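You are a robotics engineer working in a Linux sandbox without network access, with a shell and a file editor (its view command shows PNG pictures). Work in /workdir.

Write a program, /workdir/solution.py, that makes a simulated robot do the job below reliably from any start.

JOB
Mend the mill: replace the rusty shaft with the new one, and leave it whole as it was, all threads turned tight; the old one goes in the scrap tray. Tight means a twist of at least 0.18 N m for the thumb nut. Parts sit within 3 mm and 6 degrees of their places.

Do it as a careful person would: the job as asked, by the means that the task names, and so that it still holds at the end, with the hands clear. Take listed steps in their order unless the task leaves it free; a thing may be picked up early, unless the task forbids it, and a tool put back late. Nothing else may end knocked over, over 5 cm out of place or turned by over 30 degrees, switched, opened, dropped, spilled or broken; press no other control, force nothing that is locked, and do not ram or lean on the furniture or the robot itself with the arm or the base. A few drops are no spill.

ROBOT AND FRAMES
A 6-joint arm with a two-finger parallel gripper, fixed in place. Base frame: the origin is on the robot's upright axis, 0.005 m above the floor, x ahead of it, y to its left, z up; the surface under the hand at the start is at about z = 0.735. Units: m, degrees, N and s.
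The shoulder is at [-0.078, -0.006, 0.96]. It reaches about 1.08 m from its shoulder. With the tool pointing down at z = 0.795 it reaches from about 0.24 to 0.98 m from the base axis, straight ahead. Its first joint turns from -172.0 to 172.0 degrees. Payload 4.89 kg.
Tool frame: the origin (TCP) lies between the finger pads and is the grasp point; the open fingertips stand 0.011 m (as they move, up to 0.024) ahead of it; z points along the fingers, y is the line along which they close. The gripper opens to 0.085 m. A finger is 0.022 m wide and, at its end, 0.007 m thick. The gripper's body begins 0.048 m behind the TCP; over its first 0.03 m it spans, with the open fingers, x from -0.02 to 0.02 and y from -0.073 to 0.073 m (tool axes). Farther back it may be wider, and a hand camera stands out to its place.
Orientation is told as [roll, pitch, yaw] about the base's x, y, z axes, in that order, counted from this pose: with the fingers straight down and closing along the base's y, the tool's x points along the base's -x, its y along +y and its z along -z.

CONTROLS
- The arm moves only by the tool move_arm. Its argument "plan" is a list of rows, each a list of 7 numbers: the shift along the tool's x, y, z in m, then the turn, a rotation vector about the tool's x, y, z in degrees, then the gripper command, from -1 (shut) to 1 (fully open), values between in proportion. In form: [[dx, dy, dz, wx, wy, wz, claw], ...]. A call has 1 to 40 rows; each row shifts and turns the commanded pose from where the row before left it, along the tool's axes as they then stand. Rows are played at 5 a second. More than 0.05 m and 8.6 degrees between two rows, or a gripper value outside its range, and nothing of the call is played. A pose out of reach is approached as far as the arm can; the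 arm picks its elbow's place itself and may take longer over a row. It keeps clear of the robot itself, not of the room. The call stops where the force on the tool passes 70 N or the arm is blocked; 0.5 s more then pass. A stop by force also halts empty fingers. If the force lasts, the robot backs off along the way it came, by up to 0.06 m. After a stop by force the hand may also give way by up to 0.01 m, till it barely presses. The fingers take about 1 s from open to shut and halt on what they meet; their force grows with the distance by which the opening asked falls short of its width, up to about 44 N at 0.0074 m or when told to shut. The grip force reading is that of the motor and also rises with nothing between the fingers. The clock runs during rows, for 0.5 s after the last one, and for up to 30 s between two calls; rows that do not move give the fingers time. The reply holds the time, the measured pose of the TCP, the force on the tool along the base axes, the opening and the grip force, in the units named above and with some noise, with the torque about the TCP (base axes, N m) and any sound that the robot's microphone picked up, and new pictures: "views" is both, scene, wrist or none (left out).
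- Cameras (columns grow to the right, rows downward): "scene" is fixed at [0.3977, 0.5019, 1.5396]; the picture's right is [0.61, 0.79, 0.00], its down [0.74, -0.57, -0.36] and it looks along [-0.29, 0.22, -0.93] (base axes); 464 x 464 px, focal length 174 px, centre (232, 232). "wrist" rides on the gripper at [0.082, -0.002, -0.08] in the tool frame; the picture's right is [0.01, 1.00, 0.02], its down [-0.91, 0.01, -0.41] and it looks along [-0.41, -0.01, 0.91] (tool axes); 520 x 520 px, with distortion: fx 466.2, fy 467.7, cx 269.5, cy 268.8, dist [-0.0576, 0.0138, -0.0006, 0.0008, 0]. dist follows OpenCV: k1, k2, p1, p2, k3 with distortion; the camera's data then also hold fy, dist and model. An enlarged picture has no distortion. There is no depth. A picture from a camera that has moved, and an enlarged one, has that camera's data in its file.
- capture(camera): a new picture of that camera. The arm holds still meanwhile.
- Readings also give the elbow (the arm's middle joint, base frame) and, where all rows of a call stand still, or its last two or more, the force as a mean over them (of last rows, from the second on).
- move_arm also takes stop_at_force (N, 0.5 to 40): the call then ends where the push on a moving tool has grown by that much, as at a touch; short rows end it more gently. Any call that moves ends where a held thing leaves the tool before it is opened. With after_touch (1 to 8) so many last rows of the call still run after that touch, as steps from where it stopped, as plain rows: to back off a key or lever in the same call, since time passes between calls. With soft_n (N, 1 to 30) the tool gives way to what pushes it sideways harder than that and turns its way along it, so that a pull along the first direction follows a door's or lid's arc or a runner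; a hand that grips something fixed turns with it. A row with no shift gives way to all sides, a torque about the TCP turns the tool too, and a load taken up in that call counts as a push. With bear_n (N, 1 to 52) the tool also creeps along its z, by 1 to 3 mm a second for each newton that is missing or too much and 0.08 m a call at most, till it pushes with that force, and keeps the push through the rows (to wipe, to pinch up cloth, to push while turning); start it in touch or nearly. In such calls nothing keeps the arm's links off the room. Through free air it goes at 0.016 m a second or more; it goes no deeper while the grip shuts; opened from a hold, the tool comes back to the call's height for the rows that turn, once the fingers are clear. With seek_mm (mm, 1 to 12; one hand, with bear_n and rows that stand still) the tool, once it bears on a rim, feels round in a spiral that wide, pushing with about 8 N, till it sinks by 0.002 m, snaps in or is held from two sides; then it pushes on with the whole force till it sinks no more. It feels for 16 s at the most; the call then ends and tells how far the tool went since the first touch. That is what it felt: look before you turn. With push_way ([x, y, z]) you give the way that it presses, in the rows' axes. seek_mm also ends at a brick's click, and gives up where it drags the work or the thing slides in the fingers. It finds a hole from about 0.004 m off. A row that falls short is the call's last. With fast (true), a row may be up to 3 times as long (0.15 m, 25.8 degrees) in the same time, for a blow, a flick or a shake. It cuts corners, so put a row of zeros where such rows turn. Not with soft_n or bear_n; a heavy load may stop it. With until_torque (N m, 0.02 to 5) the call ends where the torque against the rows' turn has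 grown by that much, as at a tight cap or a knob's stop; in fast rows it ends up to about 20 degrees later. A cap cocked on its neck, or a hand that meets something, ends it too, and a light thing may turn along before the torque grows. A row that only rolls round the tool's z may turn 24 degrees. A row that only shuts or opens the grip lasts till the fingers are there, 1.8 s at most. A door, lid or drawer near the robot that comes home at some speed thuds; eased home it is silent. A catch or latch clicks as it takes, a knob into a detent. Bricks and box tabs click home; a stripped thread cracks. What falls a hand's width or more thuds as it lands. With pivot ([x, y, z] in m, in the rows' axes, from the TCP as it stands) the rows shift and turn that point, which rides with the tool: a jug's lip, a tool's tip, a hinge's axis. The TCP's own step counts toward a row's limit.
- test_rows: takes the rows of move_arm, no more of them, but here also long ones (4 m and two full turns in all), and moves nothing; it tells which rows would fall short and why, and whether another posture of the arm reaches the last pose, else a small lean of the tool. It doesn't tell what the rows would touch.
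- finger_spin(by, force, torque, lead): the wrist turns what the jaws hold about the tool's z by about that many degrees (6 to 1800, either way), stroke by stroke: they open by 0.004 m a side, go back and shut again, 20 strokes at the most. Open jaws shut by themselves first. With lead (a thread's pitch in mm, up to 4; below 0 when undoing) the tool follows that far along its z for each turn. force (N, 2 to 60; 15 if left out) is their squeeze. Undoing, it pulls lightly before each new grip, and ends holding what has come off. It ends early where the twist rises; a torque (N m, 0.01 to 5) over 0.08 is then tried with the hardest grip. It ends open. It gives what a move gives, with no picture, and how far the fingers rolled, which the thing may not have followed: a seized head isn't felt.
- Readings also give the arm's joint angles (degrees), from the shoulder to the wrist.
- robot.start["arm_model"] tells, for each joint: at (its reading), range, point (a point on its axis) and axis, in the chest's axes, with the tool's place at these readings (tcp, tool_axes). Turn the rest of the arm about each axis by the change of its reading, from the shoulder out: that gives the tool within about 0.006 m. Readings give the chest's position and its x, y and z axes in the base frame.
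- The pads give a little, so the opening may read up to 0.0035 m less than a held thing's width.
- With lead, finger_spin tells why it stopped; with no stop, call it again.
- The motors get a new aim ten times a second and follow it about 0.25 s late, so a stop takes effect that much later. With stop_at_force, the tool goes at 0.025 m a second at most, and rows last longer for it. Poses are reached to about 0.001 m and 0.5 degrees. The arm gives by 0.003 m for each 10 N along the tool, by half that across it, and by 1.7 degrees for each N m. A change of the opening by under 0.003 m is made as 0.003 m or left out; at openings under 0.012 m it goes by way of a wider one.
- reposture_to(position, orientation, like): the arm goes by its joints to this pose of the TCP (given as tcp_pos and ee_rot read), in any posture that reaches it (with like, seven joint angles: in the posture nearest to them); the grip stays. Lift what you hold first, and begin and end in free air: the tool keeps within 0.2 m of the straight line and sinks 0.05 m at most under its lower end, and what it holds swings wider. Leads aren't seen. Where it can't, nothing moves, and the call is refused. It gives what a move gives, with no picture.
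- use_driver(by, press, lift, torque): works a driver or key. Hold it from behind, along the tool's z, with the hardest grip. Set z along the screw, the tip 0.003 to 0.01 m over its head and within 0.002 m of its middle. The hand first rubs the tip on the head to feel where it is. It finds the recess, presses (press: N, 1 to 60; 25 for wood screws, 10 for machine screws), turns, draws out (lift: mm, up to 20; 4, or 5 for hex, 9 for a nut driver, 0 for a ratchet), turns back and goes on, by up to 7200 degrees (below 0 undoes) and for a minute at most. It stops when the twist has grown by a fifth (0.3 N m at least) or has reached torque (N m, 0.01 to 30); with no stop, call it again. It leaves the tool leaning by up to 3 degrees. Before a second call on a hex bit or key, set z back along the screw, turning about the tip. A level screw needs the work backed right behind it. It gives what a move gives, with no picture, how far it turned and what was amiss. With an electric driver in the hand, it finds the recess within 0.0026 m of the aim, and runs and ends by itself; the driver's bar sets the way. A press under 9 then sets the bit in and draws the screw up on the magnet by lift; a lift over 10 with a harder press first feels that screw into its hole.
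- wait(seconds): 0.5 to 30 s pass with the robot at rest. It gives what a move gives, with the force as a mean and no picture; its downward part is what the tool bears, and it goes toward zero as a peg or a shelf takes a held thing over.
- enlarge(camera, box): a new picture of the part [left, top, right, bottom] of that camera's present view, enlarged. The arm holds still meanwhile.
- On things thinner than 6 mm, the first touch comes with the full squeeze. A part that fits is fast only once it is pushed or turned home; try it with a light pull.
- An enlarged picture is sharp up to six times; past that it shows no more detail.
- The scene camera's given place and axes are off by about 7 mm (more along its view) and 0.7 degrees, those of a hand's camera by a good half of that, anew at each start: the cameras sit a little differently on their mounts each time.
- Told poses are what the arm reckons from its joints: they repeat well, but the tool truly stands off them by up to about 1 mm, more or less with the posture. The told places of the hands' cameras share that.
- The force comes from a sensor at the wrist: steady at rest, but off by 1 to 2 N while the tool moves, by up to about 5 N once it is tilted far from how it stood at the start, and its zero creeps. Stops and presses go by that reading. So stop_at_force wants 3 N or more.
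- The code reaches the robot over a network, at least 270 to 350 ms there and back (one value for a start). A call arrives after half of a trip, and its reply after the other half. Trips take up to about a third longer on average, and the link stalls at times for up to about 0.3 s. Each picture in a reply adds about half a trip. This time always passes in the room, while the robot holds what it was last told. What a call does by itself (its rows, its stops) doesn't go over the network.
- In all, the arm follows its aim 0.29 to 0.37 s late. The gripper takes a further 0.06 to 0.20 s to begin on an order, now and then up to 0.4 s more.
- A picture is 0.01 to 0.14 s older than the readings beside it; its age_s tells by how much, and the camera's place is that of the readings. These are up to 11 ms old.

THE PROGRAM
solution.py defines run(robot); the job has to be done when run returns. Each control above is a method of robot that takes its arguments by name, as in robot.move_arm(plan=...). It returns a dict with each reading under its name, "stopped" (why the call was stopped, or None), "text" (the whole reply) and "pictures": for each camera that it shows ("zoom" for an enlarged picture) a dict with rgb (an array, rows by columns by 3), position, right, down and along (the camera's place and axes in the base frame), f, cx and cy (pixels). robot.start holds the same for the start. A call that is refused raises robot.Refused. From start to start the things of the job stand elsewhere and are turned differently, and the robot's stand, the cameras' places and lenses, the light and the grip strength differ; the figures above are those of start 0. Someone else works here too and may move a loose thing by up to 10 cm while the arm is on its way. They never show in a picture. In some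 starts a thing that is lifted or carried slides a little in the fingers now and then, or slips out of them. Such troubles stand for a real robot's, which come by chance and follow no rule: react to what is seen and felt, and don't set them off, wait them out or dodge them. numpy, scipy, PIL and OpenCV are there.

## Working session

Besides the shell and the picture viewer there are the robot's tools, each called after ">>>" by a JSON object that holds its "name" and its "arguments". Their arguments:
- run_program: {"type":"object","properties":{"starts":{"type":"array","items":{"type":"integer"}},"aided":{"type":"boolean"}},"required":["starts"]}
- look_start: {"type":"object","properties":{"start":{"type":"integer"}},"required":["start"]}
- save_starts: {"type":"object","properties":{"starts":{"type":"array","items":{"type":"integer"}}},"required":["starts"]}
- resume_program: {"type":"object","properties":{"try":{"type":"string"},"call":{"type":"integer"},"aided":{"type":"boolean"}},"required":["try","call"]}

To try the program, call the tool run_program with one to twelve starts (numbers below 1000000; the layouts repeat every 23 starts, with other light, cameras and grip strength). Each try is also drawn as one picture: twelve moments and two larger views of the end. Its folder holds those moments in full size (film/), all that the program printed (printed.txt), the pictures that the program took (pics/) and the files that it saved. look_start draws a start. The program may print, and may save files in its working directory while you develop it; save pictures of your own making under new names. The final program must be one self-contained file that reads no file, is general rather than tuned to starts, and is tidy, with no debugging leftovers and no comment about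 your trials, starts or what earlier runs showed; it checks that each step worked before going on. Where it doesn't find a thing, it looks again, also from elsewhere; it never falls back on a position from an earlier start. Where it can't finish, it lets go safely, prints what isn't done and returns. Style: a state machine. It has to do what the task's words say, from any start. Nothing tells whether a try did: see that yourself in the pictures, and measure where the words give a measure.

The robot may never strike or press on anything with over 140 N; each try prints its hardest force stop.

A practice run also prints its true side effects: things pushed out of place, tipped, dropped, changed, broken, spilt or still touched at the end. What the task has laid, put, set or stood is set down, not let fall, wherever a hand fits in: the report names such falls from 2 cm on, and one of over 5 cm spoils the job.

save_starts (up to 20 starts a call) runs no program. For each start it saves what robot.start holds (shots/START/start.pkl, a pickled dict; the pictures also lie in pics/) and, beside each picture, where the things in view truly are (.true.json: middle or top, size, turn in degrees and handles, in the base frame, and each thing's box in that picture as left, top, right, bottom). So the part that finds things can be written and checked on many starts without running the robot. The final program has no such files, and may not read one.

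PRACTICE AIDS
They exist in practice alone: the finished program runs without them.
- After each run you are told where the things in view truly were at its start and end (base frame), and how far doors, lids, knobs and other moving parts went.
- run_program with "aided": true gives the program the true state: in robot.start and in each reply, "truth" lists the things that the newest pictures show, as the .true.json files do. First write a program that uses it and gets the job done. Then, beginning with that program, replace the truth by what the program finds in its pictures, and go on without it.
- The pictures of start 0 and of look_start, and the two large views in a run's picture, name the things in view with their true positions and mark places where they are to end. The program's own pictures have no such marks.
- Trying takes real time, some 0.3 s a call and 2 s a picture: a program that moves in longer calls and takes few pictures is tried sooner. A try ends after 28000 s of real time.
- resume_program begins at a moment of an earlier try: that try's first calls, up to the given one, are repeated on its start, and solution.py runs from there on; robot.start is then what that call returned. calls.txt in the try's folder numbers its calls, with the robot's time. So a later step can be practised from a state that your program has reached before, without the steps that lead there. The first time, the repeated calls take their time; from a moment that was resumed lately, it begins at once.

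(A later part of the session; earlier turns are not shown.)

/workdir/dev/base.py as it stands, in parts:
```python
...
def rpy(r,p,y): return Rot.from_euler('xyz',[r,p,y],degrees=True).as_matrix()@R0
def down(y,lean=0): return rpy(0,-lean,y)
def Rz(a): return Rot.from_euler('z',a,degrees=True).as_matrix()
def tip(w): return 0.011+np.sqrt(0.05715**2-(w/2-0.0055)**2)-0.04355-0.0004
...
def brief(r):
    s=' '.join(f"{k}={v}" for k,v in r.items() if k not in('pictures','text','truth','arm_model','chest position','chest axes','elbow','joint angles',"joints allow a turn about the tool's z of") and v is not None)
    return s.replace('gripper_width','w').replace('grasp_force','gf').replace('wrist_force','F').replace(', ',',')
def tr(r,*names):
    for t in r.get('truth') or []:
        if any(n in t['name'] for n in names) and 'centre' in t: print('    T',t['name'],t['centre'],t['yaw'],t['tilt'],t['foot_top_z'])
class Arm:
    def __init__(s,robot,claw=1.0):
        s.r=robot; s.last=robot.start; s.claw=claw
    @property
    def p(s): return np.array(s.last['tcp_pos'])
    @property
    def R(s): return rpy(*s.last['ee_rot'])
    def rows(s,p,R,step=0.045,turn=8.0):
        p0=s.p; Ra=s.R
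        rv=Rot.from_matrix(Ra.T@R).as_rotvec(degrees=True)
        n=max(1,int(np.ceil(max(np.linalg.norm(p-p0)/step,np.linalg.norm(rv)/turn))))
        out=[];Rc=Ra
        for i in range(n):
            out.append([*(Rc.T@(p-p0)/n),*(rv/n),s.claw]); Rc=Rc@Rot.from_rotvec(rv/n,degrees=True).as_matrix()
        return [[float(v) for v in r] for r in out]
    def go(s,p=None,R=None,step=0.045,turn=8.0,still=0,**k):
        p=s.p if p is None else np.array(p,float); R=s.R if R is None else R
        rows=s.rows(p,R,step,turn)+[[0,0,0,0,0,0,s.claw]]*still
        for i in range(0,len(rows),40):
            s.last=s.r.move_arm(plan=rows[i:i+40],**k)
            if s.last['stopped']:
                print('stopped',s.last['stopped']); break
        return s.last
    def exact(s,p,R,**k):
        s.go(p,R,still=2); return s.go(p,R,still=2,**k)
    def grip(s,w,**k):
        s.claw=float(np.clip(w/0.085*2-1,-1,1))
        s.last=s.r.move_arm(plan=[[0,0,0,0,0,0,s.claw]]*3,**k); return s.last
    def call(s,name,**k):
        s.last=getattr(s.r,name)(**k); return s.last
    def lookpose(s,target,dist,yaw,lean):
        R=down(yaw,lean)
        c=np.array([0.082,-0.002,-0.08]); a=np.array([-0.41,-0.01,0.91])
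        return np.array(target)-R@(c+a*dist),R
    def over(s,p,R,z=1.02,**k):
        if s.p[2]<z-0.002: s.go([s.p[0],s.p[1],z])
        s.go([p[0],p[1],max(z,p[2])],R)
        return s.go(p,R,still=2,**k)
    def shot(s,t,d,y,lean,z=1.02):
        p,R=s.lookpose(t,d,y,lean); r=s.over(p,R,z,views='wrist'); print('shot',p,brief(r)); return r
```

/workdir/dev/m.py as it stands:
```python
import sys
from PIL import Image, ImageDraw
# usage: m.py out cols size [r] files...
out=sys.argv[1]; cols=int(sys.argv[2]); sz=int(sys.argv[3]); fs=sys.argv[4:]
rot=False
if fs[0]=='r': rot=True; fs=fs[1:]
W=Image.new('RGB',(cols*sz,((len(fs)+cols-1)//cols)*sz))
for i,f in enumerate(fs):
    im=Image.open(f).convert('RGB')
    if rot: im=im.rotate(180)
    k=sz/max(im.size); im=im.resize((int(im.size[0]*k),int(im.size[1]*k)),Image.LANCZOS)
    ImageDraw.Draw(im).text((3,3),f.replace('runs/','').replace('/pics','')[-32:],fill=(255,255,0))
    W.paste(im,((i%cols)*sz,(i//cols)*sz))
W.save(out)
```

```bash
cd /workdir; D=$(ls -d runs/* | tail -1); echo $D; cat $D/printed.txt; ls $D/pics | grep png | tr '\n' ' '; tail -3 $D/calls.txt
```

```text
runs/004_start0
shot [0.2284 0.7218 1.0084] time_s=5.8 tcp_pos=[0.2293,0.7215,1.008] ee_rot=[0.1,0.2,52.1] F=[-0.1,0.4,0.2] mean force=[0.18,0.64,0.45] torque=[-0.07,-0.01,0.0] w=0.0851 gf=0.1
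shot [0.2318 0.7456 1.0084] time_s=12.0 tcp_pos=[0.2316,0.7447,1.0083] ee_rot=[0.0,-0.2,-38.2] F=[0.0,0.8,0.6] mean force=[-0.01,0.69,0.43] torque=[-0.11,0.0,0.01] w=0.0851 gf=0.1
shot [0.2522 0.7184 1.0084] time_s=17.4 tcp_pos=[0.2417,0.7343,1.0203] ee_rot=[-0.5,0.0,-109.4] F=[-0.1,0.7,0.0] torque=[-0.09,0.0,0.01] w=0.0851 gf=0.0 out of reach,approached as far as the arm can=row 1 (row 1: joint 6 at its end (1 is at the shoulder); short by 0.001 m and 8.0 degrees)
shot [0.1821 0.6627 0.9875] time_s=24.2 tcp_pos=[0.1815,0.6628,0.9875] ee_rot=[-0.1,-30.1,51.8] F=[0.5,0.3,0.8] mean force=[0.32,0.49,0.65] torque=[-0.06,0.07,0.11] w=0.0851 gf=0.0
shot [0.1535 0.626  0.926 ] time_s=29.2 tcp_pos=[0.1546,0.6256,0.9258] ee_rot=[0.3,-60.1,51.7] F=[-0.5,1.3,2.3] mean force=[-0.51,0.93,2.19] torque=[-0.27,0.12,0.02] w=0.0851 gf=0.1
shot [0.1611 0.7365 0.995 ] time_s=35.0 tcp_pos=[0.1619,0.7362,0.9955] ee_rot=[0.1,-24.7,0.1] F=[-0.6,0.4,0.6] mean force=[-0.51,0.64,0.59] torque=[-0.03,-0.08,-0.01] w=0.0851 gf=0.1
shot [0.2516 0.6515 0.995 ] time_s=41.4 tcp_pos=[0.2518,0.6522,0.9956] ee_rot=[-0.2,-24.5,100.1] F=[0.1,0.7,1.3] mean force=[0.33,0.83,0.92] torque=[-0.14,0.02,0.1] w=0.0851 gf=0.1
[ 0.0003  0.0002 -0.0004] time_s=48.8 tcp_pos=[0.2417,0.7318,0.9804] ee_rot=[0.1,0.4,-38.2] F=[0.5,-0.1,0.8] mean force=[0.39,0.43,0.21] torque=[0.03,0.07,0.02] w=0.0851 gf=0.1
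[-0.0003 -0.0005 -0.0004] time_s=49.9 tcp_pos=[0.2423,0.7325,0.9804] ee_rot=[0.0,-0.1,-38.2] F=[0.2,0.2,0.2] torque=[-0.04,0.03,0.01] w=0.0851 gf=0.0
[0.0004 0.0001 0.0006] time_s=51.1 tcp_pos=[0.2416,0.7319,0.9794] ee_rot=[0.1,-0.1,-37.7] F=[0.3,0.6,0.4] torque=[-0.08,0.04,0.0] w=0.0851 gf=0.1
[-0.0005  0.0007 -0.0004] time_s=52.2 tcp_pos=[0.2425,0.7313,0.9804] ee_rot=[0.1,-0.1,-38.2] F=[0.2,0.4,0.1] torque=[-0.06,0.04,0.0] w=0.0851 gf=0.1
[-0.0005  0.0007 -0.0003]
[ 0.0003  0.0003 -0.0004]
[ 0.0003  0.0003 -0.0005]
time_s=57.9 tcp_pos=[0.2417,0.7317,0.9804] ee_rot=[0.1,-0.1,-38.2] F=[0.7,0.4,0.0] mean force=[0.51,0.34,0.0] torque=[-0.05,0.1,0.01] w=0.04 gf=0.0
crank time_s=63.5 tcp_pos=[0.2647,0.7153,0.9261] ee_rot=[0.0,-0.1,-38.2] F=[0.7,0.2,0.7] mean force=[0.51,0.1,0.34] torque=[-0.04,0.08,-0.01] w=0.0137 gf=44.0
    T mill crank [0.273, 0.709, 0.92] -38.0 3 [0.896, 0.944]
    T rusty shaft [0.243, 0.732, 0.856] -38.0 1 [0.797, 0.916]
time_s=66.8 tcp_pos=[0.2637,0.715,0.9565] ee_rot=[0.0,-0.1,-38.2] F=[0.5,0.9,-0.7] mean force=[0.29,0.77,-0.75] torque=[-0.11,0.08,-0.01] w=0.0137 gf=44.2
    T mill crank [0.272, 0.708, 0.95] -38.0 3 [0.926, 0.974]
    T rusty shaft [0.242, 0.732, 0.856] -38.0 0 [0.797, 0.915]
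time_s=72.1 tcp_pos=[0.2438,0.5405,0.7997] ee_rot=[0.0,0.3,-38.1] F=[0.2,0.6,0.1] mean force=[0.57,1.06,-0.85] torque=[-0.08,0.04,0.01] w=0.0137 gf=44.1
stopped stopped in row 20: the force on the tool changed by as much as was asked; the commanded pose now lies on the row's line, as far along as the tool got
time_s: 76.9
tcp_pos: [0.2433, 0.5406, 0.7646]
ee_rot: [0.0, 0.2, -38.1]
wrist_force: [0.2, 0.7, 0.3]
torque: [-0.1, 0.01, 0.01]
gripper_width: 0.0137
grasp_force: 43.9
joint angles: [57.6, 31.5, 0.0, 112.1, 143.6, 89.8, 95.7]
elbow: [0.173, 0.1908, 1.322]
joints allow a turn about the tool's z of: [80.0, -270.0]
chest position: [-0.0, 0.0001, 0.9601]
chest axes: [[1.0, 0.0, 0.0], [0.0, 1.0, 0.0], [0.0, 0.0, 1.0]]
stopped in row 20: the force on the tool changed by as much as was asked; the commanded pose now lies on the row's line, as far along as the tool got
time_s=78.8 tcp_pos=[0.2433,0.5406,0.7647] ee_rot=[0.0,0.2,-38.1] F=[0.0,1.0,0.1] mean force=[0.03,0.88,0.05] torque=[-0.15,0.0,0.02] w=0.0395 gf=0.0
    T mill crank [0.251, 0.535, 0.757] -38.0 0 [0.735, 0.779]
    T mill crank [0.251, 0.535, 0.757] -38.0 0 [0.735, 0.779]
collar time_s=91.1 tcp_pos=[0.2418,0.7322,0.9098] ee_rot=[-0.1,0.1,-37.6] F=[0.4,0.8,0.7] mean force=[0.31,0.89,0.78] torque=[-0.11,0.06,0.0] w=0.0213 gf=43.5
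    T spacer collar [0.243, 0.732, 0.89] -39.0 0 [0.88, 0.899]
    T rusty shaft [0.242, 0.732, 0.856] -38.0 0 [0.797, 0.915]
time_s=94.5 tcp_pos=[0.2419,0.7325,0.9587] ee_rot=[-0.1,0.1,-38.1] F=[0.1,0.6,-0.3] mean force=[0.11,0.6,-0.21] torque=[-0.08,0.02,-0.01] w=0.0213 gf=44.2
    T spacer collar [0.243, 0.732, 0.939] -39.0 0 [0.929, 0.948]
    T rusty shaft [0.242, 0.732, 0.856] -38.0 0 [0.797, 0.915]
stopped stopped in row 16: the force on the tool changed by as much as was asked; the commanded pose now lies on the row's line, as far along as the tool got
stopped=stopped in row 16: the force on the tool changed by as much as was asked; the commanded pose now lies on the row's line,as far along as the tool got time_s=102.4 tcp_pos=[0.1724,0.5957,0.7647] ee_rot=[-0.2,0.1,-38.1] F=[0.3,0.7,0.7] torque=[-0.09,0.05,0.0] w=0.0213 gf=43.5 stopped in row 16=the force on the tool changed by as much as was asked; the commanded pose now lies on the row's line,as far along as the tool got
    T spacer collar [0.173, 0.595, 0.745] -40.0 0 [0.735, 0.754]
time_s: 156.2
tcp_pos: [0.1978, 0.7654, 0.9096]
ee_rot: [-0.4, -0.2, 52.2]
wrist_force: [0.3, 0.4, -0.2]
mean force: [0.54, 0.46, -0.07]
torque: [-0.05, 0.05, 0.01]
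gripper_width: 0.0375
grasp_force: 0.0
joint angles: [70.0, 43.5, 0.0, 63.9, 107.4, 90.4, 17.8]
elbow: [0.1528, 0.2771, 1.269]
chest position: [-0.0, 0.0001, 0.9601]
chest axes: [[1.0, 0.0, 0.0], [0.0, 1.0, 0.0], [0.0, 0.0, 1.0]]
fingers rolled: -360.0
strokes: 4
    T thumb nut [0.198, 0.766, 0.888] 176.0 0 [0.881, 0.895]
000_scene.png 000_wrist.png 002_wrist.png 006_wrist.png 010_wrist.png 014_wrist.png 017_wrist.png 021_wrist.png 025_wrist.png 041_wrist.png 042_wrist.png 043_wrist.png 050_wrist.png 052_wrist.png 056_wrist.png 059_wrist.png 061_wrist.png 068_wrist.png 072_wrist.png 074_wrist.png 077_wrist.png 56 116.1 s move_arm
57 156.2 s finger_spin
58 156.5 s capture
```

```bash
cd /workdir; P=runs/004_start0/pics; python3 dev/m.py /tmp/m.png 4 480 r $P/0{02,06,14,17,41,43,52,56,59,68,72,77}_wrist.png
```

```text
(no output)
```

View /tmp/m.png

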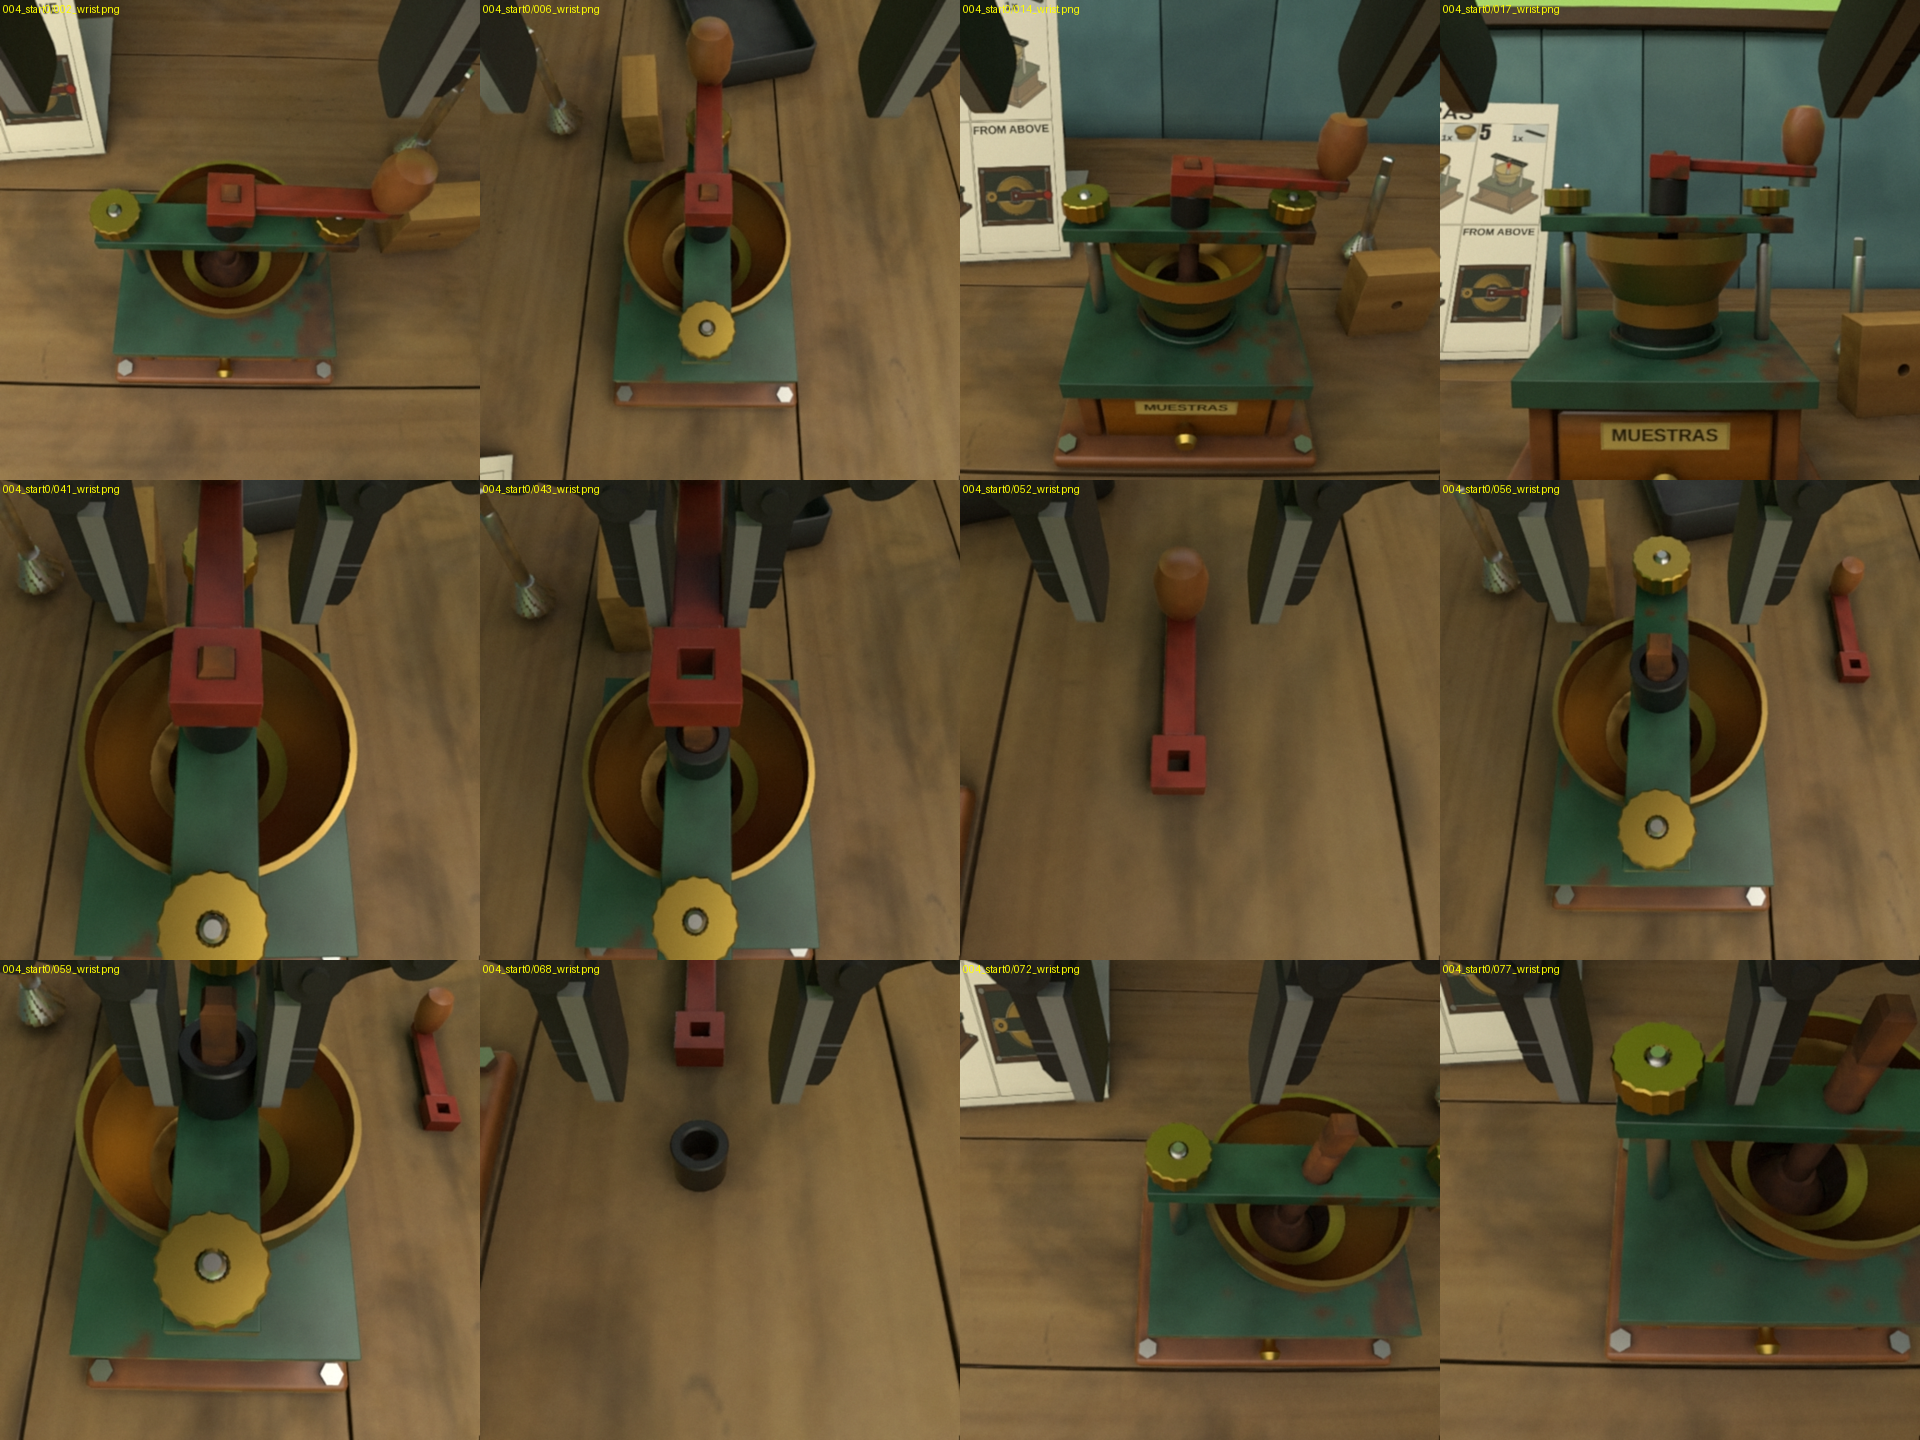

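```bash
cd /workdir && sed -i 's/and v is not None)/and v is not None and not k.startswith("stopped"))/; s/print(.stopped.,s.last\[.stopped.\]); break/print("  ",s.last["stopped"][:70]); break/' dev/base.py && cat > dev/e3.py <<'E'
def run(robot):
    a=Arm(robot,0.0375/0.085*2-1)
    print(os.getcwd(),os.path.exists('/workdir/dev/base.py'))
    m=np.array([0.242,0.732,0.0]); yaw=-38
    ex=Rz(yaw)[:,0]; ey=Rz(yaw)[:,1]
    def roll(by,dz=0,step=24,**k):
        n=int(np.ceil(abs(by)/step)); return a.call('move_arm',plan=[[0,0,dz/n,0,0,by/n,a.claw]]*n,**k)
    for i in range(8):
        j=a.last['joint angles'][-1]
        roll(165-j); 
        a.grip(0); print('grip',brief(a.last),a.last['joint angles'][-1])
        roll(-330,-0.0014,views='wrist'); print('turned',brief(a.last)); tr(a.last,'nut')
        a.call('move_arm',plan=[[0,0,-0.002,0,0,0,-1]]+[[0,0,0,0,0,0,-1]]*3); print('pull',brief(a.last))
        if a.last['mean force'][2]>-2: break
        a.call('move_arm',plan=[[0,0,0.002,0,0,0,-1]])
        a.grip(0.034)
    a.call('move_arm',plan=[[0,0,-0.002,0,0,0,-1]]*15,stop_at_force=8,views='wrist'); print('lift',brief(a.last),a.last['stopped']); tr(a.last,'nut')
    if a.last['stopped']: return
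    p0=a.p;R=a.R
    for ax in (0,1,2):
      for d in [0.0002]*8+[-0.0002]*8:
        r=[0,0,0,0,0,0,-1]; r[ax]=d
        a.call('move_arm',plan=[r]); print(ax,d,R.T@(a.p-p0)*1000,a.last['ee_rot'],a.last['joint angles'])
E
cat dev/base.py dev/e3.py > solution.py
```

```text
(no output)
```

>>> {"name": "resume_program", "arguments": {"try": "004_start0", "call": 58, "aided": true}}

```text
start 0: the program ran to its end; ended at 285 s after 77 calls; force stops 0; side effects: mill nut is still touched; picture: runs/005_start0/film.png
truly, at the start (base frame, m): new shaft middle [0.465, 0.733, 0.794], turned -84.0 degrees; ring burr middle [0.242, 0.732, 0.82], turned -38.0 degrees; brass hopper middle [0.242, 0.732, 0.848], turned -38.0 degrees; bridge bar middle [0.242, 0.732, 0.876], turned -38.0 degrees; mill crank middle [0.273, 0.708, 0.92], turned -38.0 degrees; thumb nut middle [0.198, 0.766, 0.887], turned 176.0 degrees; rusty shaft middle [0.242, 0.732, 0.856], turned -38.0 degrees; scrap tray top [0.47, 0.51, 0.738], turned -23.0 degrees
truly, at the end (base frame, m): new shaft middle [0.465, 0.733, 0.794], turned -84.0 degrees; ring burr middle [0.242, 0.732, 0.82], turned -38.0 degrees; brass hopper middle [0.242, 0.732, 0.848], turned -38.0 degrees; bridge bar middle [0.242, 0.732, 0.876], turned -38.0 degrees; spacer collar middle [0.173, 0.595, 0.745], turned -40.0 degrees; mill crank middle [0.251, 0.535, 0.757], turned -38.0 degrees; thumb nut middle [0.198, 0.766, 0.925], turned 21.0 degrees; rusty shaft middle [0.242, 0.732, 0.856], turned -38.0 degrees; scrap tray top [0.47, 0.51, 0.738], turned -23.0 degrees; wooden block middle [0.41, 0.674, 0.769], turned -33.0 degrees; leaflet middle [0.115, 1.102, 0.864], turned -33.0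 degrees; scrap tray middle [0.47, 0.51, 0.753], turned -23.0 degrees
.1, -125.1] [69.9, 41.9, 0.0, 60.8, 102.6, 90.3, -164.9]
1 0.0002 [-0.0046  2.0798  0.2109] [0.3, 0.1, -125.1] [69.9, 41.8, 0.0, 60.9, 102.7, 90.3, -165.0]
1 -0.0002 [-0.0046  2.0798  0.2109] [0.3, 0.1, -125.1] [69.9, 41.8, 0.0, 60.9, 102.7, 90.4, -165.0]
1 -0.0002 [0.132  0.8824 0.4049] [0.3, 0.1, -125.1] [69.9, 41.9, 0.0, 60.8, 102.7, 90.4, -164.9]
1 -0.0002 [0.1895 0.9642 0.4054] [0.3, 0.1, -125.1] [69.9, 41.9, 0.0, 60.8, 102.7, 90.3, -164.9]
1 -0.0002 [0.1895 0.9642 0.4054] [0.3, 0.1, -125.1] [69.9, 41.9, 0.0, 60.8, 102.7, 90.3, -164.9]
1 -0.0002 [0.1895 0.9642 0.4054] [0.3, 0.1, -125.1] [69.9, 41.9, 0.0, 60.8, 102.7, 90.3, -164.9]
1 -0.0002 [0.1895 0.9642 0.4054] [0.3, 0.1, -125.1] [69.9, 41.9, 0.0, 60.8, 102.7, 90.4, -164.9]
1 -0.0002 [ 0.0582  0.0839 -0.3995] [0.4, 0.1, -125.1] [70.0, 41.9, 0.0, 60.6, 102.5, 90.4, -164.9]
1 -0.0002 [ 0.1732  0.2475 -0.3984] [0.3, 0.1, -125.1] [70.0, 41.9, 0.0, 60.6, 102.5, 90.3, -164.9]
2 0.0002 [ 0.1732  0.2475 -0.3984] [0.3, 0.1, -125.1] [70.0, 41.9, 0.0, 60.6, 102.5, 90.3, -164.9]
2 0.0002 [ 0.1732  0.2475 -0.3984] [0.3, 0.1, -125.1] [70.0, 41.9, 0.0, 60.6, 102.5, 90.4, -164.9]
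2 0.0002 [0.3101 0.2645 1.0019] [0.3, 0.1, -125.1] [70.0, 42.0, 0.0, 60.7, 102.7, 90.4, -164.9]
2 0.0002 [0.3101 0.2645 1.0019] [0.3, 0.1, -125.1] [70.0, 42.0, 0.0, 60.7, 102.7, 90.3, -164.9]
2 0.0002 [0.3101 0.2645 1.0019] [0.3, 0.1, -125.1] [70.0, 42.0, 0.0, 60.7, 102.7, 90.3, -164.9]
2 0.0002 [0.3101 0.2645 1.0019] [0.3, 0.1, -125.1] [70.0, 42.0, 0.0, 60.7, 102.7, 90.3, -164.9]
2 0.0002 [0.3101 0.2645 1.0019] [0.3, 0.1, -125.1] [70.0, 42.0, 0.0, 60.7, 102.7, 90.3, -164.9]
2 0.0002 [0.2265 0.3168 2.0021] [0.3, 0.1, -125.1] [70.0, 42.0, 0.0, 60.8, 102.8, 90.3, -164.9]
2 -0.0002 [0.2522 0.1817 1.2014] [0.3, 0.1, -125.1] [70.0, 42.0, 0.0, 60.8, 102.7, 90.3, -164.9]
2 -0.0002 [0.2522 0.1817 1.2014] [0.3, 0.1, -125.1] [70.0, 42.0, 0.0, 60.8, 102.7, 90.3, -164.9]
2 -0.0002 [0.2522 0.1817 1.2014] [0.3, 0.1, -125.1] [70.0, 42.0, 0.0, 60.8, 102.7, 90.4, -164.9]
2 -0.0002 [0.2522 0.1817 1.2014] [0.3, 0.1, -125.1] [70.0, 42.0, 0.0, 60.8, 102.7, 90.3, -164.9]
2 -0.0002 [0.2522 0.1817 1.2014] [0.3, 0.1, -125.1] [70.0, 42.0, 0.0, 60.8, 102.7, 90.3, -164.9]
2 -0.0002 [ 0.3601 -0.0099  0.2006] [0.3, 0.1, -125.1] [70.0, 41.9, 0.0, 60.7, 102.6, 90.4, -164.9]
2 -0.0002 [ 0.3599 -0.0104  0.3006] [0.3, 0.1, -125.1] [70.0, 41.9, 0.0, 60.7, 102.6, 90.3, -164.9]
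2 -0.0002 [ 0.3599 -0.0104  0.3006] [0.3, 0.1, -125.1] [70.0, 41.9, 0.0, 60.7, 102.6, 90.3, -164.9]
```

```bash
cd /workdir; D=$(ls -d runs/* | tail -1); echo $D; head -n -22 $D/printed.txt; ls $D/pics | grep png | tr '\n' ' '; tail -3 $D/calls.txt
```

```text
runs/005_start0
/workdir/runs/005_start0 True
grip time_s=161.1 tcp_pos=[0.1982,0.7656,0.9097] ee_rot=[0.4,-0.2,-95.0] F=[2.0,1.0,-0.1] mean force=[1.63,1.08,0.04] torque=[-0.15,0.07,0.0] w=0.0249 gf=43.7 165.0
turned time_s=164.9 tcp_pos=[0.1979,0.7657,0.9105] ee_rot=[0.0,0.3,-125.2] F=[1.3,-0.5,-0.3] torque=[0.07,0.28,-0.02] w=0.0249 gf=43.6
    T thumb nut [0.198, 0.766, 0.889] 145.0 0 [0.882, 0.896]
pull time_s=166.8 tcp_pos=[0.1978,0.7657,0.9105] ee_rot=[0.1,0.3,-125.1] F=[0.7,-0.2,-5.9] mean force=[0.92,0.1,-4.9] torque=[0.02,0.24,0.0] w=0.0249 gf=43.6
grip time_s=175.8 tcp_pos=[0.1982,0.7657,0.9112] ee_rot=[0.5,-0.1,-95.0] F=[2.2,0.8,0.9] mean force=[1.27,0.79,0.63] torque=[-0.13,0.0,-0.01] w=0.0249 gf=44.1 165.1
turned time_s=179.6 tcp_pos=[0.198,0.7657,0.912] ee_rot=[0.1,0.1,-124.8] F=[1.2,0.1,0.5] torque=[-0.07,0.24,-0.01] w=0.0249 gf=43.4
    T thumb nut [0.198, 0.766, 0.89] 116.0 0 [0.883, 0.897]
pull time_s=181.4 tcp_pos=[0.198,0.7657,0.912] ee_rot=[0.2,0.2,-124.8] F=[-0.1,0.4,-4.5] mean force=[0.71,0.48,-3.84] torque=[-0.08,0.09,0.0] w=0.0249 gf=44.1
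grip time_s=190.0 tcp_pos=[0.1981,0.7656,0.9126] ee_rot=[0.5,-0.3,-95.3] F=[2.4,0.7,0.3] mean force=[1.65,0.72,0.55] torque=[-0.13,0.03,-0.03] w=0.0241 gf=43.9 165.4
turned time_s=193.8 tcp_pos=[0.1981,0.7658,0.9135] ee_rot=[0.1,0.1,-125.5] F=[1.8,-0.1,0.6] torque=[-0.01,0.33,-0.02] w=0.0241 gf=44.0
    T thumb nut [0.198, 0.766, 0.891] 88.0 0 [0.884, 0.898]
pull time_s=195.6 tcp_pos=[0.1981,0.7658,0.9136] ee_rot=[0.2,0.1,-125.1] F=[0.8,0.2,-5.6] mean force=[1.09,0.33,-4.78] torque=[-0.06,0.13,-0.02] w=0.0241 gf=44.0
grip time_s=204.5 tcp_pos=[0.1983,0.7659,0.914] ee_rot=[0.6,-0.2,-95.3] F=[1.9,0.5,1.4] mean force=[1.53,0.23,1.06] torque=[-0.06,0.09,0.03] w=0.0241 gf=43.6 165.4
turned time_s=208.3 tcp_pos=[0.198,0.7659,0.915] ee_rot=[0.2,0.4,-125.4] F=[2.6,3.3,0.4] torque=[0.02,-0.06,-0.03] w=0.0241 gf=43.7
    T thumb nut [0.198, 0.766, 0.892] 56.0 0 [0.885, 0.899]
pull time_s=210.2 tcp_pos=[0.198,0.766,0.915] ee_rot=[0.3,0.4,-125.2] F=[0.6,0.2,-5.1] mean force=[0.84,0.61,-4.21] torque=[0.02,0.21,0.03] w=0.0241 gf=43.9
grip time_s=219.2 tcp_pos=[0.198,0.7654,0.9153] ee_rot=[0.7,0.1,-94.9] F=[2.7,0.3,0.4] mean force=[2.05,0.29,0.23] torque=[-0.04,0.05,0.01] w=0.0244 gf=43.9 165.0
turned time_s=223.0 tcp_pos=[0.1977,0.766,0.9159] ee_rot=[0.4,0.1,-125.1] F=[0.6,1.2,0.3] torque=[-0.1,-0.01,0.01] w=0.0241 gf=43.9
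    T thumb nut [0.198, 0.766, 0.893] 22.0 1 [0.886, 0.9]
pull time_s=224.9 tcp_pos=[0.1978,0.766,0.9185] ee_rot=[0.3,0.1,-125.1] F=[0.5,0.5,-0.5] mean force=[0.25,0.53,-0.38] torque=[-0.08,0.07,-0.01] w=0.0241 gf=44.0
lift time_s=228.9 tcp_pos=[0.1974,0.7655,0.9486] ee_rot=[0.3,0.1,-125.1] F=[-0.1,0.4,-0.3] torque=[-0.05,-0.01,0.01] w=0.0241 gf=43.4 None
    T thumb nut [0.198, 0.766, 0.925] 21.0 1 [0.918, 0.932]
0 0.0002 [0.1393 0.0243 0.0004] [0.3, 0.1, -125.1] [70.0, 41.9, 0.0, 60.7, 102.6, 90.3, -164.9]
0 0.0002 [ 0.0818 -0.0575 -0.0002] [0.3, 0.1, -125.1] [70.0, 41.9, 0.0, 60.7, 102.6, 90.3, -164.9]
0 0.0002 [ 1.0808 -0.0282  0.3017] [0.3, 0.1, -125.1] [70.0, 42.1, 0.0, 60.4, 102.5, 90.3, -164.9]
0 0.0002 [ 1.0808 -0.0282  0.3017] [0.3, 0.1, -125.1] [70.0, 42.1, 0.0, 60.5, 102.5, 90.4, -164.9]
0 0.0002 [ 1.0808 -0.0282  0.3017] [0.3, 0.1, -125.1] [70.0, 42.1, 0.0, 60.5, 102.5, 90.4, -164.9]
0 0.0002 [ 1.0808 -0.0282  0.3017] [0.3, 0.1, -125.1] [70.0, 42.1, 0.0, 60.5, 102.5, 90.3, -164.9]
0 0.0002 [ 1.0808 -0.0282  0.3017] [0.3, 0.1, -125.1] [70.0, 42.1, 0.0, 60.5, 102.5, 90.3, -164.9]
0 0.0002 [2.1955 0.1668 0.2047] [0.3, 0.1, -125.1] [70.0, 42.2, 0.0, 60.2, 102.4, 90.3, -164.9]
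0 -0.0002 [2.0562 0.1425 0.2043] [0.3, 0.1, -125.1] [70.0, 42.2, 0.0, 60.2, 102.4, 90.3, -164.9]
0 -0.0002 [1.0563 0.1106 0.4024] [0.3, 0.1, -125.1] [70.0, 42.1, 0.0, 60.5, 102.5, 90.4, -164.9]
0 -0.0002 [1.1138 0.1924 0.403 ] [0.3, 0.1, -125.1] [70.0, 42.1, 0.0, 60.5, 102.5, 90.4, -164.9]
0 -0.0002 [1.1138 0.1924 0.403 ] [0.3, 0.1, -125.1] [70.0, 42.1, 0.0, 60.5, 102.5, 90.3, -164.9]
0 -0.0002 [1.1138 0.1924 0.403 ] [0.3, 0.1, -125.1] [70.0, 42.1, 0.0, 60.5, 102.5, 90.3, -164.9]
0 -0.0002 [1.1138 0.1924 0.403 ] [0.3, 0.1, -125.1] [70.0, 42.1, 0.0, 60.5, 102.5, 90.3, -164.9]
0 -0.0002 [0.0575 0.0818 0.0005] [0.3, 0.1, -125.1] [70.0, 41.9, 0.0, 60.7, 102.6, 90.4, -164.9]
0 -0.0002 [ 0.173   0.247  -0.2984] [0.3, 0.1, -125.1] [70.0, 41.9, 0.0, 60.6, 102.5, 90.3, -164.9]
1 0.0002 [ 0.173   0.247  -0.2984] [0.3, 0.1, -125.1] [70.0, 41.9, 0.0, 60.6, 102.5, 90.3, -164.9]
1 0.0002 [ 0.173   0.247  -0.2984] [0.3, 0.1, -125.1] [70.0, 41.9, 0.0, 60.6, 102.5, 90.4, -164.9]
1 0.0002 [ 0.173   0.247  -0.2984] [0.3, 0.1, -125.1] [70.0, 41.9, 0.0, 60.6, 102.5, 90.3, -164.9]
1 0.0002 [ 0.3054  1.1305 -0.0935] [0.3, 0.1, -125.1] [69.9, 41.9, 0.0, 60.8, 102.6, 90.3, -164.9]
1 0.0002 [0.1901 0.9658 0.1054] [0.3, 0.1, -125.1] [69.9, 41.9, 0.0, 60.8, 102.6, 90.3, -164.9]
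1 0.0002 [0.1901 0.9658 0.1054] [0.3, 0.1, -125.1] [69.9, 41.9, 0.0, 60.8, 102.6, 90.4, -164.9]
1 0.0002 [0.1901 0.9658 0.1054] [0.3, 0.1, -125.1] [69.9, 41.9, 0.0, 60.8, 102.6, 90.3, -164.9]
1 0.0002 [-0.0046  2.0798  0.2109] [0.3, 0.1, -125.1] [69.9, 41.8, 0.0, 60.9, 102.7, 90.3, -165.0]
1 -0.0002 [-0.0046  2.0798  0.2109] [0.3, 0.1, -125.1] [69.9, 41.8, 0.0, 60.9, 102.7, 90.4, -165.0]
1 -0.0002 [0.132  0.8824 0.4049] [0.3, 0.1, -125.1] [69.9, 41.9, 0.0, 60.8, 102.7, 90.4, -164.9]
078_wrist.png 081_wrist.png 089_wrist.png 096_wrist.png 103_wrist.png 110_wrist.png 113_wrist.png 133 282.1 s move_arm
134 283.2 s move_arm
135 284.4 s move_arm
```

```bash
cd /workdir && python3 - <<'E'
s=open('dev/base.py').read()
i=s.index('class Arm')
s=s[:i]+'''class Arm:
    def __init__(s,robot,claw=1.0):
        s.r=robot; s.last=robot.start; s.claw=claw; s.sync()
    def sync(s): s.p=s.mp; s.R=s.mR
    @property
    def mp(s): return np.array(s.last['tcp_pos'])
    @property
    def mR(s): return rpy(*s.last['ee_rot'])
    def rows(s,p=None,R=None,step=0.045,turn=8.0):
        p=s.p if p is None else np.array(p,float); R=s.R if R is None else R
        p0=s.p; Ra=s.R
        rv=Rot.from_matrix(Ra.T@R).as_rotvec(degrees=True)
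        n=max(1,int(np.ceil(max(np.linalg.norm(p-p0)/step,np.linalg.norm(rv)/turn)-1e-6)))
        out=[];Rc=Ra
        for i in range(n):
            out.append([*(Rc.T@(p-p0)/n),*(rv/n),s.claw]); Rc=Rc@Rot.from_rotvec(rv/n,degrees=True).as_matrix()
        s.p,s.R=p,R
        return [[float(v) for v in r] for r in out]
    def rollrows(s,by,dz=0,step=24):
        n=max(1,int(np.ceil(abs(by)/step))); s.p=s.p+s.R[:,2]*dz; s.R=s.R@Rz(by)
        return [[0,0,dz/n,0,0,by/n,s.claw]]*n
    def still(s,n): return [[0,0,0,0,0,0,s.claw]]*n
    def griprows(s,w):
        s.claw=float(np.clip(w/0.085*2-1,-1,1)); return s.still(1)
    def play(s,rows,**k):
        for i in range(0,len(rows),40):
            s.last=s.r.move_arm(plan=rows[i:i+40],**k)
            if s.last['stopped'] or 'out of reach' in s.last['text']:
                print('  ',(s.last['stopped'] or 'OUT OF REACH')[:70])
                if s.last['stopped'] and 'as much as' in s.last['stopped']: s.p=np.array([s.p[0],s.p[1],s.mp[2]])
                else: s.sync()
                break
        return s.last
    def go(s,p=None,R=None,step=0.045,turn=8.0,still=0,**k):
        return s.play(s.rows(p,R,step,turn)+s.still(still),**k)
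    def grip(s,w,**k): return s.play(s.griprows(w)+s.still(2),**k)
    def call(s,name,**k):
        s.last=getattr(s.r,name)(**k); return s.last
    def lookpose(s,target,dist,yaw,lean):
        R=down(yaw,lean)
        c=np.array([0.082,-0.002,-0.08]); a=np.array([-0.41,-0.01,0.91])
        return np.array(target)-R@(c+a*dist),R
    def over(s,p,R,z=1.02,**k):
        rows=[]
        if s.p[2]<z-0.002: rows+=s.rows([s.p[0],s.p[1],z])+s.still(1)
        rows+=s.rows([p[0],p[1],max(z,p[2])],R)+s.still(1)
        if p[2]<z: rows+=s.rows(p,R,0.03)
        return s.play(rows+s.still(2),**k)
    def shot(s,t,d,y,lean,z=1.02):
        p,R=s.lookpose(t,d,y,lean); r=s.over(p,R,z,views='wrist'); return r
    def say(s,t,*names):
        print(t,brief(s.last),'err',np.round(s.R.T@(s.mp-s.p)*1000,1)); tr(s.last,*names)
'''
open('dev/base.py','w').write(s)
E
cat > dev/e4.py <<'E'
def run(robot):
    a=Arm(robot)
    m=np.array([0.242,0.732,0.0]); yaw=-38; T=0.735
    ex=Rz(yaw)[:,0]; ey=Rz(yaw)[:,1]; R=down(yaw); F=down(yaw+90)
    def L(x,y,z): return m+x*ex+y*ey+z*Z
    def take(g,R,w,name,lift,z=0.97):
        a.over(g+0.04*Z,R,z); a.grip(w); a.go(g,step=0.005,stop_at_force=6); a.grip(0,views='wrist'); a.say('took '+name,name,'rusty')
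        a.go(a.p+lift*Z,step=0.008,still=3,views='wrist'); a.say('lifted',name,'rusty')
    def put(q,R,w,name,z=0.97):
        a.over(q+0.01*Z,R,z); a.go(q-0.01*Z,step=0.002,stop_at_force=4); a.say('down')
        a.grip(w); a.go(a.p+0.04*Z,step=0.02,still=2,views='wrist'); tr(a.last,name)
    take(L(.031,0,.9265),R,.035,'crank',.03); put(L(.13,-.15,.765),R,.035,'crank')
    take(L(0,0,.909),F,.04,'collar',.045); put(L(.03,-.12,.7645),F,.04,'collar')
    for x in (-.0555,.0555):
        a.over(L(x,0,.9085),F,0.96)
        for i in range(8):
            j=a.last['joint angles'][-1]
            rows=a.griprows(0.034)+a.rollrows(165-j,0,70)+a.still(2)+a.griprows(0)+a.rollrows(-330,0,48)+a.rollrows(0,-0.002 if i==0 else -0.001)+a.still(4)
            a.play(rows,fast=True); a.say('stroke')
            if i>2 and a.last['mean force'][2]>-1.5: break
        a.go(a.p+0.03*Z,step=0.005); a.play(a.rollrows(180,0,24)+a.rows(R=F)+a.still(2),views='wrist'); a.say('nut','nut')
        put(L(-.06+x*.5,-.12,.763),F,.036,'nut')
    a.shot(L(0,0,.88),.17,yaw+90,10,.96)
    take(L(0,0,.894),R,.04,'bar',.055); put(L(.10,-.22,.760),R,.04,'bar')
    a.shot(L(0,0,.87),.19,yaw+90,0,.97); a.shot(L(0,0,.87),.2,yaw+90,55,.97)
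    take(L(0,-.043,.887),down(yaw,0),.02,'hopper',.10); put(L(-.07,-.25,.799),R,.02,'hopper',1.0)
    a.shot(L(0,0,.84),.2,yaw+90,-5,.97); a.shot(L(0,0,.85),.2,yaw+90,55,.97)
    K=down(yaw+90,35)
    g=L(0,0,.823)-K[:,2]*(tip(.053)-.008)
    a.over(g+.1*Z,K,.97); a.grip(.066); a.go(g,step=0.005,stop_at_force=5); a.say('at ring'); a.grip(0,views='both'); a.say('took','ring','rusty')
    a.go(a.p+.12*Z,step=0.008,still=3,views='wrist'); a.say('lifted','ring','rusty')
    put(g-.17*ex-.08*ey-.074*Z,K,.066,'ring')
    a.shot(L(0,0,.84),.2,yaw+90,0,.97); a.shot(L(0,0,.85),.2,yaw+90,55,.97)
E
cat dev/base.py dev/e4.py > solution.py
cat > dev/last.sh <<'E'
#!/bin/bash
cd /workdir; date; D=$(ls -d runs/* | tail -1); echo $D; cut -c1-${1:-230} $D/printed.txt; ls $D/pics | grep png | sed 's/.png//' | tr '\n' ' '; tail -1 $D/calls.txt
E
chmod +x dev/last.sh
```

```text
(no output)
```

>>> {"name": "run_program", "arguments": {"starts": [0], "aided": true}}

```text
start 0: the program crashed; ended at 53 s after 20 calls; force stops 0; side effects: the hand isn't clear of mill nut; picture: runs/006_start0/film.png
truly, at the start (base frame, m): new shaft middle [0.465, 0.733, 0.794], turned -84.0 degrees; ring burr middle [0.242, 0.732, 0.82], turned -38.0 degrees; brass hopper middle [0.242, 0.732, 0.848], turned -38.0 degrees; bridge bar middle [0.242, 0.732, 0.876], turned -38.0 degrees; mill crank middle [0.273, 0.708, 0.92], turned -38.0 degrees; thumb nut middle [0.198, 0.766, 0.887], turned 176.0 degrees; rusty shaft middle [0.242, 0.732, 0.856], turned -38.0 degrees; scrap tray top [0.47, 0.51, 0.738], turned -23.0 degrees
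truly, at the end (base frame, m): new shaft middle [0.465, 0.733, 0.794], turned -84.0 degrees; ring burr middle [0.242, 0.732, 0.82], turned -38.0 degrees; brass hopper middle [0.242, 0.732, 0.848], turned -38.0 degrees; bridge bar middle [0.242, 0.732, 0.876], turned -38.0 degrees; mill crank middle [0.258, 0.53, 0.757], turned -38.0 degrees; thumb nut middle [0.198, 0.766, 0.887], turned 176.0 degrees; rusty shaft middle [0.242, 0.732, 0.856], turned -38.0 degrees; scrap tray top [0.47, 0.51, 0.738], turned -23.0 degrees; grounds box middle [0.233, 0.721, 0.769], turned -38.0 degrees; wooden block middle [0.41, 0.674, 0.769], turned -33.0 degrees; leaflet middle [0.115, 1.102, 0.864], turned -33.0 degrees; scrap tray middle [0.47, 0.51, 0.753], turned -23.0 degrees
=[-0.2,0.1,-37.8] F=[0.7,0.9,0.4] mean force=[0.71,0.7,0.61] torque=[-0.12,0.08,0.0] w=0.0137 gf=43.7 err [ 0.1  0.8 -0.3]
    T mill crank [0.273, 0.709, 0.92] -38.0 3 [0.896, 0.944]
    T rusty shaft [0.243, 0.732, 0.856] -38.0 1 [0.797, 0.916]
lifted time_s=13.0 tcp_pos=[0.2665,0.7135,0.9571] ee_rot=[-0.2,0.2,-37.8] F=[0.3,0.8,-0.5] mean force=[0.22,0.77,-0.47] torque=[-0.11,0.05,-0.02] w=0.0137 gf=43.9 err [ 0.3  0.5 -0.6]
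    T mill crank [0.273, 0.709, 0.95] -38.0 3 [0.926, 0.974]
    T rusty shaft [0.242, 0.732, 0.856] -38.0 0 [0.797, 0.915]
   stopped in row 7: the force on the tool changed by as much as was aske
down time_s=19.5 tcp_pos=[0.253,0.534,0.7652] ee_rot=[0.0,-0.2,-37.8] F=[-0.3,1.2,0.5] torque=[-0.18,-0.08,0.01] w=0.0137 gf=44.1 err [-0.6  0.7  0. ]
    T mill crank [0.258, 0.53, 0.757] -38.0 0 [0.735, 0.779]
took collar time_s=35.1 tcp_pos=[0.2422,0.7321,0.9092] ee_rot=[0.2,-0.1,52.1] F=[-0.1,0.3,0.9] mean force=[0.03,0.35,0.64] torque=[-0.04,-0.01,0.0] w=0.0213 gf=43.6 err [-0.2 -0.1 -0.2]
    T spacer collar [0.242, 0.732, 0.89] -39.0 0 [0.88, 0.899]
    T rusty shaft [0.242, 0.732, 0.856] -38.0 0 [0.797, 0.915]
lifted time_s=38.0 tcp_pos=[0.2424,0.7322,0.954] ee_rot=[0.2,-0.1,52.1] F=[-0.4,0.6,-0.4] mean force=[-0.24,0.46,-0.06] torque=[-0.07,-0.04,-0.01] w=0.0213 gf=43.5 err [-0.4 -0.2  0. ]
    T spacer collar [0.242, 0.732, 0.934] -39.0 0 [0.924, 0.944]
    T rusty shaft [0.242, 0.732, 0.856] -38.0 0 [0.797, 0.915]
   stopped in row 8: the force on the tool changed by as much as was aske
down time_s=44.5 tcp_pos=[0.1928,0.6197,0.7643] ee_rot=[-0.1,0.0,52.1] F=[0.1,0.1,1.7] torque=[-0.03,0.02,0.01] w=0.0213 gf=44.3 err [-1.2 -0.4  0. ]
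    T spacer collar [0.193, 0.62, 0.745] -38.0 0 [0.735, 0.754]
Traceback (most recent call last):
  File "solution.py", line 86, in run
    a.play(rows,fast=True); a.say('stroke')
    ~~~~~~^^^^^^^^^^^^^^^^
  File "solution.py", line 42, in play
    s.last=s.r.move_arm(plan=rows[i:i+40],**k)
           ~~~~~~~~~~~~^^^^^^^^^^^^^^^^^^^^^^^
Refused: row 2 steps farther than a row can; nothing moved
```

```bash
/workdir/dev/last.sh
```

```text
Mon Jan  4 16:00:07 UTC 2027
runs/006_start0
took crank time_s=10.5 tcp_pos=[0.2668,0.7136,0.9268] ee_rot=[-0.2,0.1,-37.8] F=[0.7,0.9,0.4] mean force=[0.71,0.7,0.61] torque=[-0.12,0.08,0.0] w=0.0137 gf=43.7 err [ 0.1  0.8 -0.3]
    T mill crank [0.273, 0.709, 0.92] -38.0 3 [0.896, 0.944]
    T rusty shaft [0.243, 0.732, 0.856] -38.0 1 [0.797, 0.916]
lifted time_s=13.0 tcp_pos=[0.2665,0.7135,0.9571] ee_rot=[-0.2,0.2,-37.8] F=[0.3,0.8,-0.5] mean force=[0.22,0.77,-0.47] torque=[-0.11,0.05,-0.02] w=0.0137 gf=43.9 err [ 0.3  0.5 -0.6]
    T mill crank [0.273, 0.709, 0.95] -38.0 3 [0.926, 0.974]
    T rusty shaft [0.242, 0.732, 0.856] -38.0 0 [0.797, 0.915]
   stopped in row 7: the force on the tool changed by as much as was aske
down time_s=19.5 tcp_pos=[0.253,0.534,0.7652] ee_rot=[0.0,-0.2,-37.8] F=[-0.3,1.2,0.5] torque=[-0.18,-0.08,0.01] w=0.0137 gf=44.1 err [-0.6  0.7  0. ]
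    T mill crank [0.258, 0.53, 0.757] -38.0 0 [0.735, 0.779]
took collar time_s=35.1 tcp_pos=[0.2422,0.7321,0.9092] ee_rot=[0.2,-0.1,52.1] F=[-0.1,0.3,0.9] mean force=[0.03,0.35,0.64] torque=[-0.04,-0.01,0.0] w=0.0213 gf=43.6 err [-0.2 -0.1 -0.2]
    T spacer collar [0.242, 0.732, 0.89] -39.0 0 [0.88, 0.899]
    T rusty shaft [0.242, 0.732, 0.856] -38.0 0 [0.797, 0.915]
lifted time_s=38.0 tcp_pos=[0.2424,0.7322,0.954] ee_rot=[0.2,-0.1,52.1] F=[-0.4,0.6,-0.4] mean force=[-0.24,0.46,-0.06] torque=[-0.07,-0.04,-0.01] w=0.0213 gf=43.5 err [-0.4 -0.2  0. ]
    T spacer collar [0.242, 0.732, 0.934] -39.0 0 [0.924, 0.944]
    T rusty shaft [0.242, 0.732, 0.856] -38.0 0 [0.797, 0.915]
   stopped in row 8: the force on the tool changed by as much as was aske
down time_s=44.5 tcp_pos=[0.1928,0.6197,0.7643] ee_rot=[-0.1,0.0,52.1] F=[0.1,0.1,1.7] torque=[-0.03,0.02,0.01] w=0.0213 gf=44.3 err [-1.2 -0.4  0. ]
    T spacer collar [0.193, 0.62, 0.745] -38.0 0 [0.735, 0.754]
Traceback (most recent call last):
  File "solution.py", line 86, in run
    a.play(rows,fast=True); a.say('stroke')
    ~~~~~~^^^^^^^^^^^^^^^^
  File "solution.py", line 42, in play
    s.last=s.r.move_arm(plan=rows[i:i+40],**k)
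           ~~~~~~~~~~~~^^^^^^^^^^^^^^^^^^^^^^^
Refused: row 2 steps farther than a row can; nothing moved
000_scene 000_wrist 005_wrist 006_wrist 012_wrist 017_wrist 019_wrist 024_wrist 19 52.1 s move_arm
```

```bash
cd /workdir && python3 - <<'E'
s=open('dev/e4.py').read()
s=s.replace("    take(L(.031","    #take(L(.031").replace("    take(L(0,0,.909","    #take(L(0,0,.909").replace("a=Arm(robot)","a=Arm(robot,-0.06)")
s=s.replace("0,70)","0)").replace("0,48)","0)").replace(",fast=True","")
open('dev/e4.py','w').write(s)
E
cat dev/base.py dev/e4.py > solution.py
```

```text
(no output)
```

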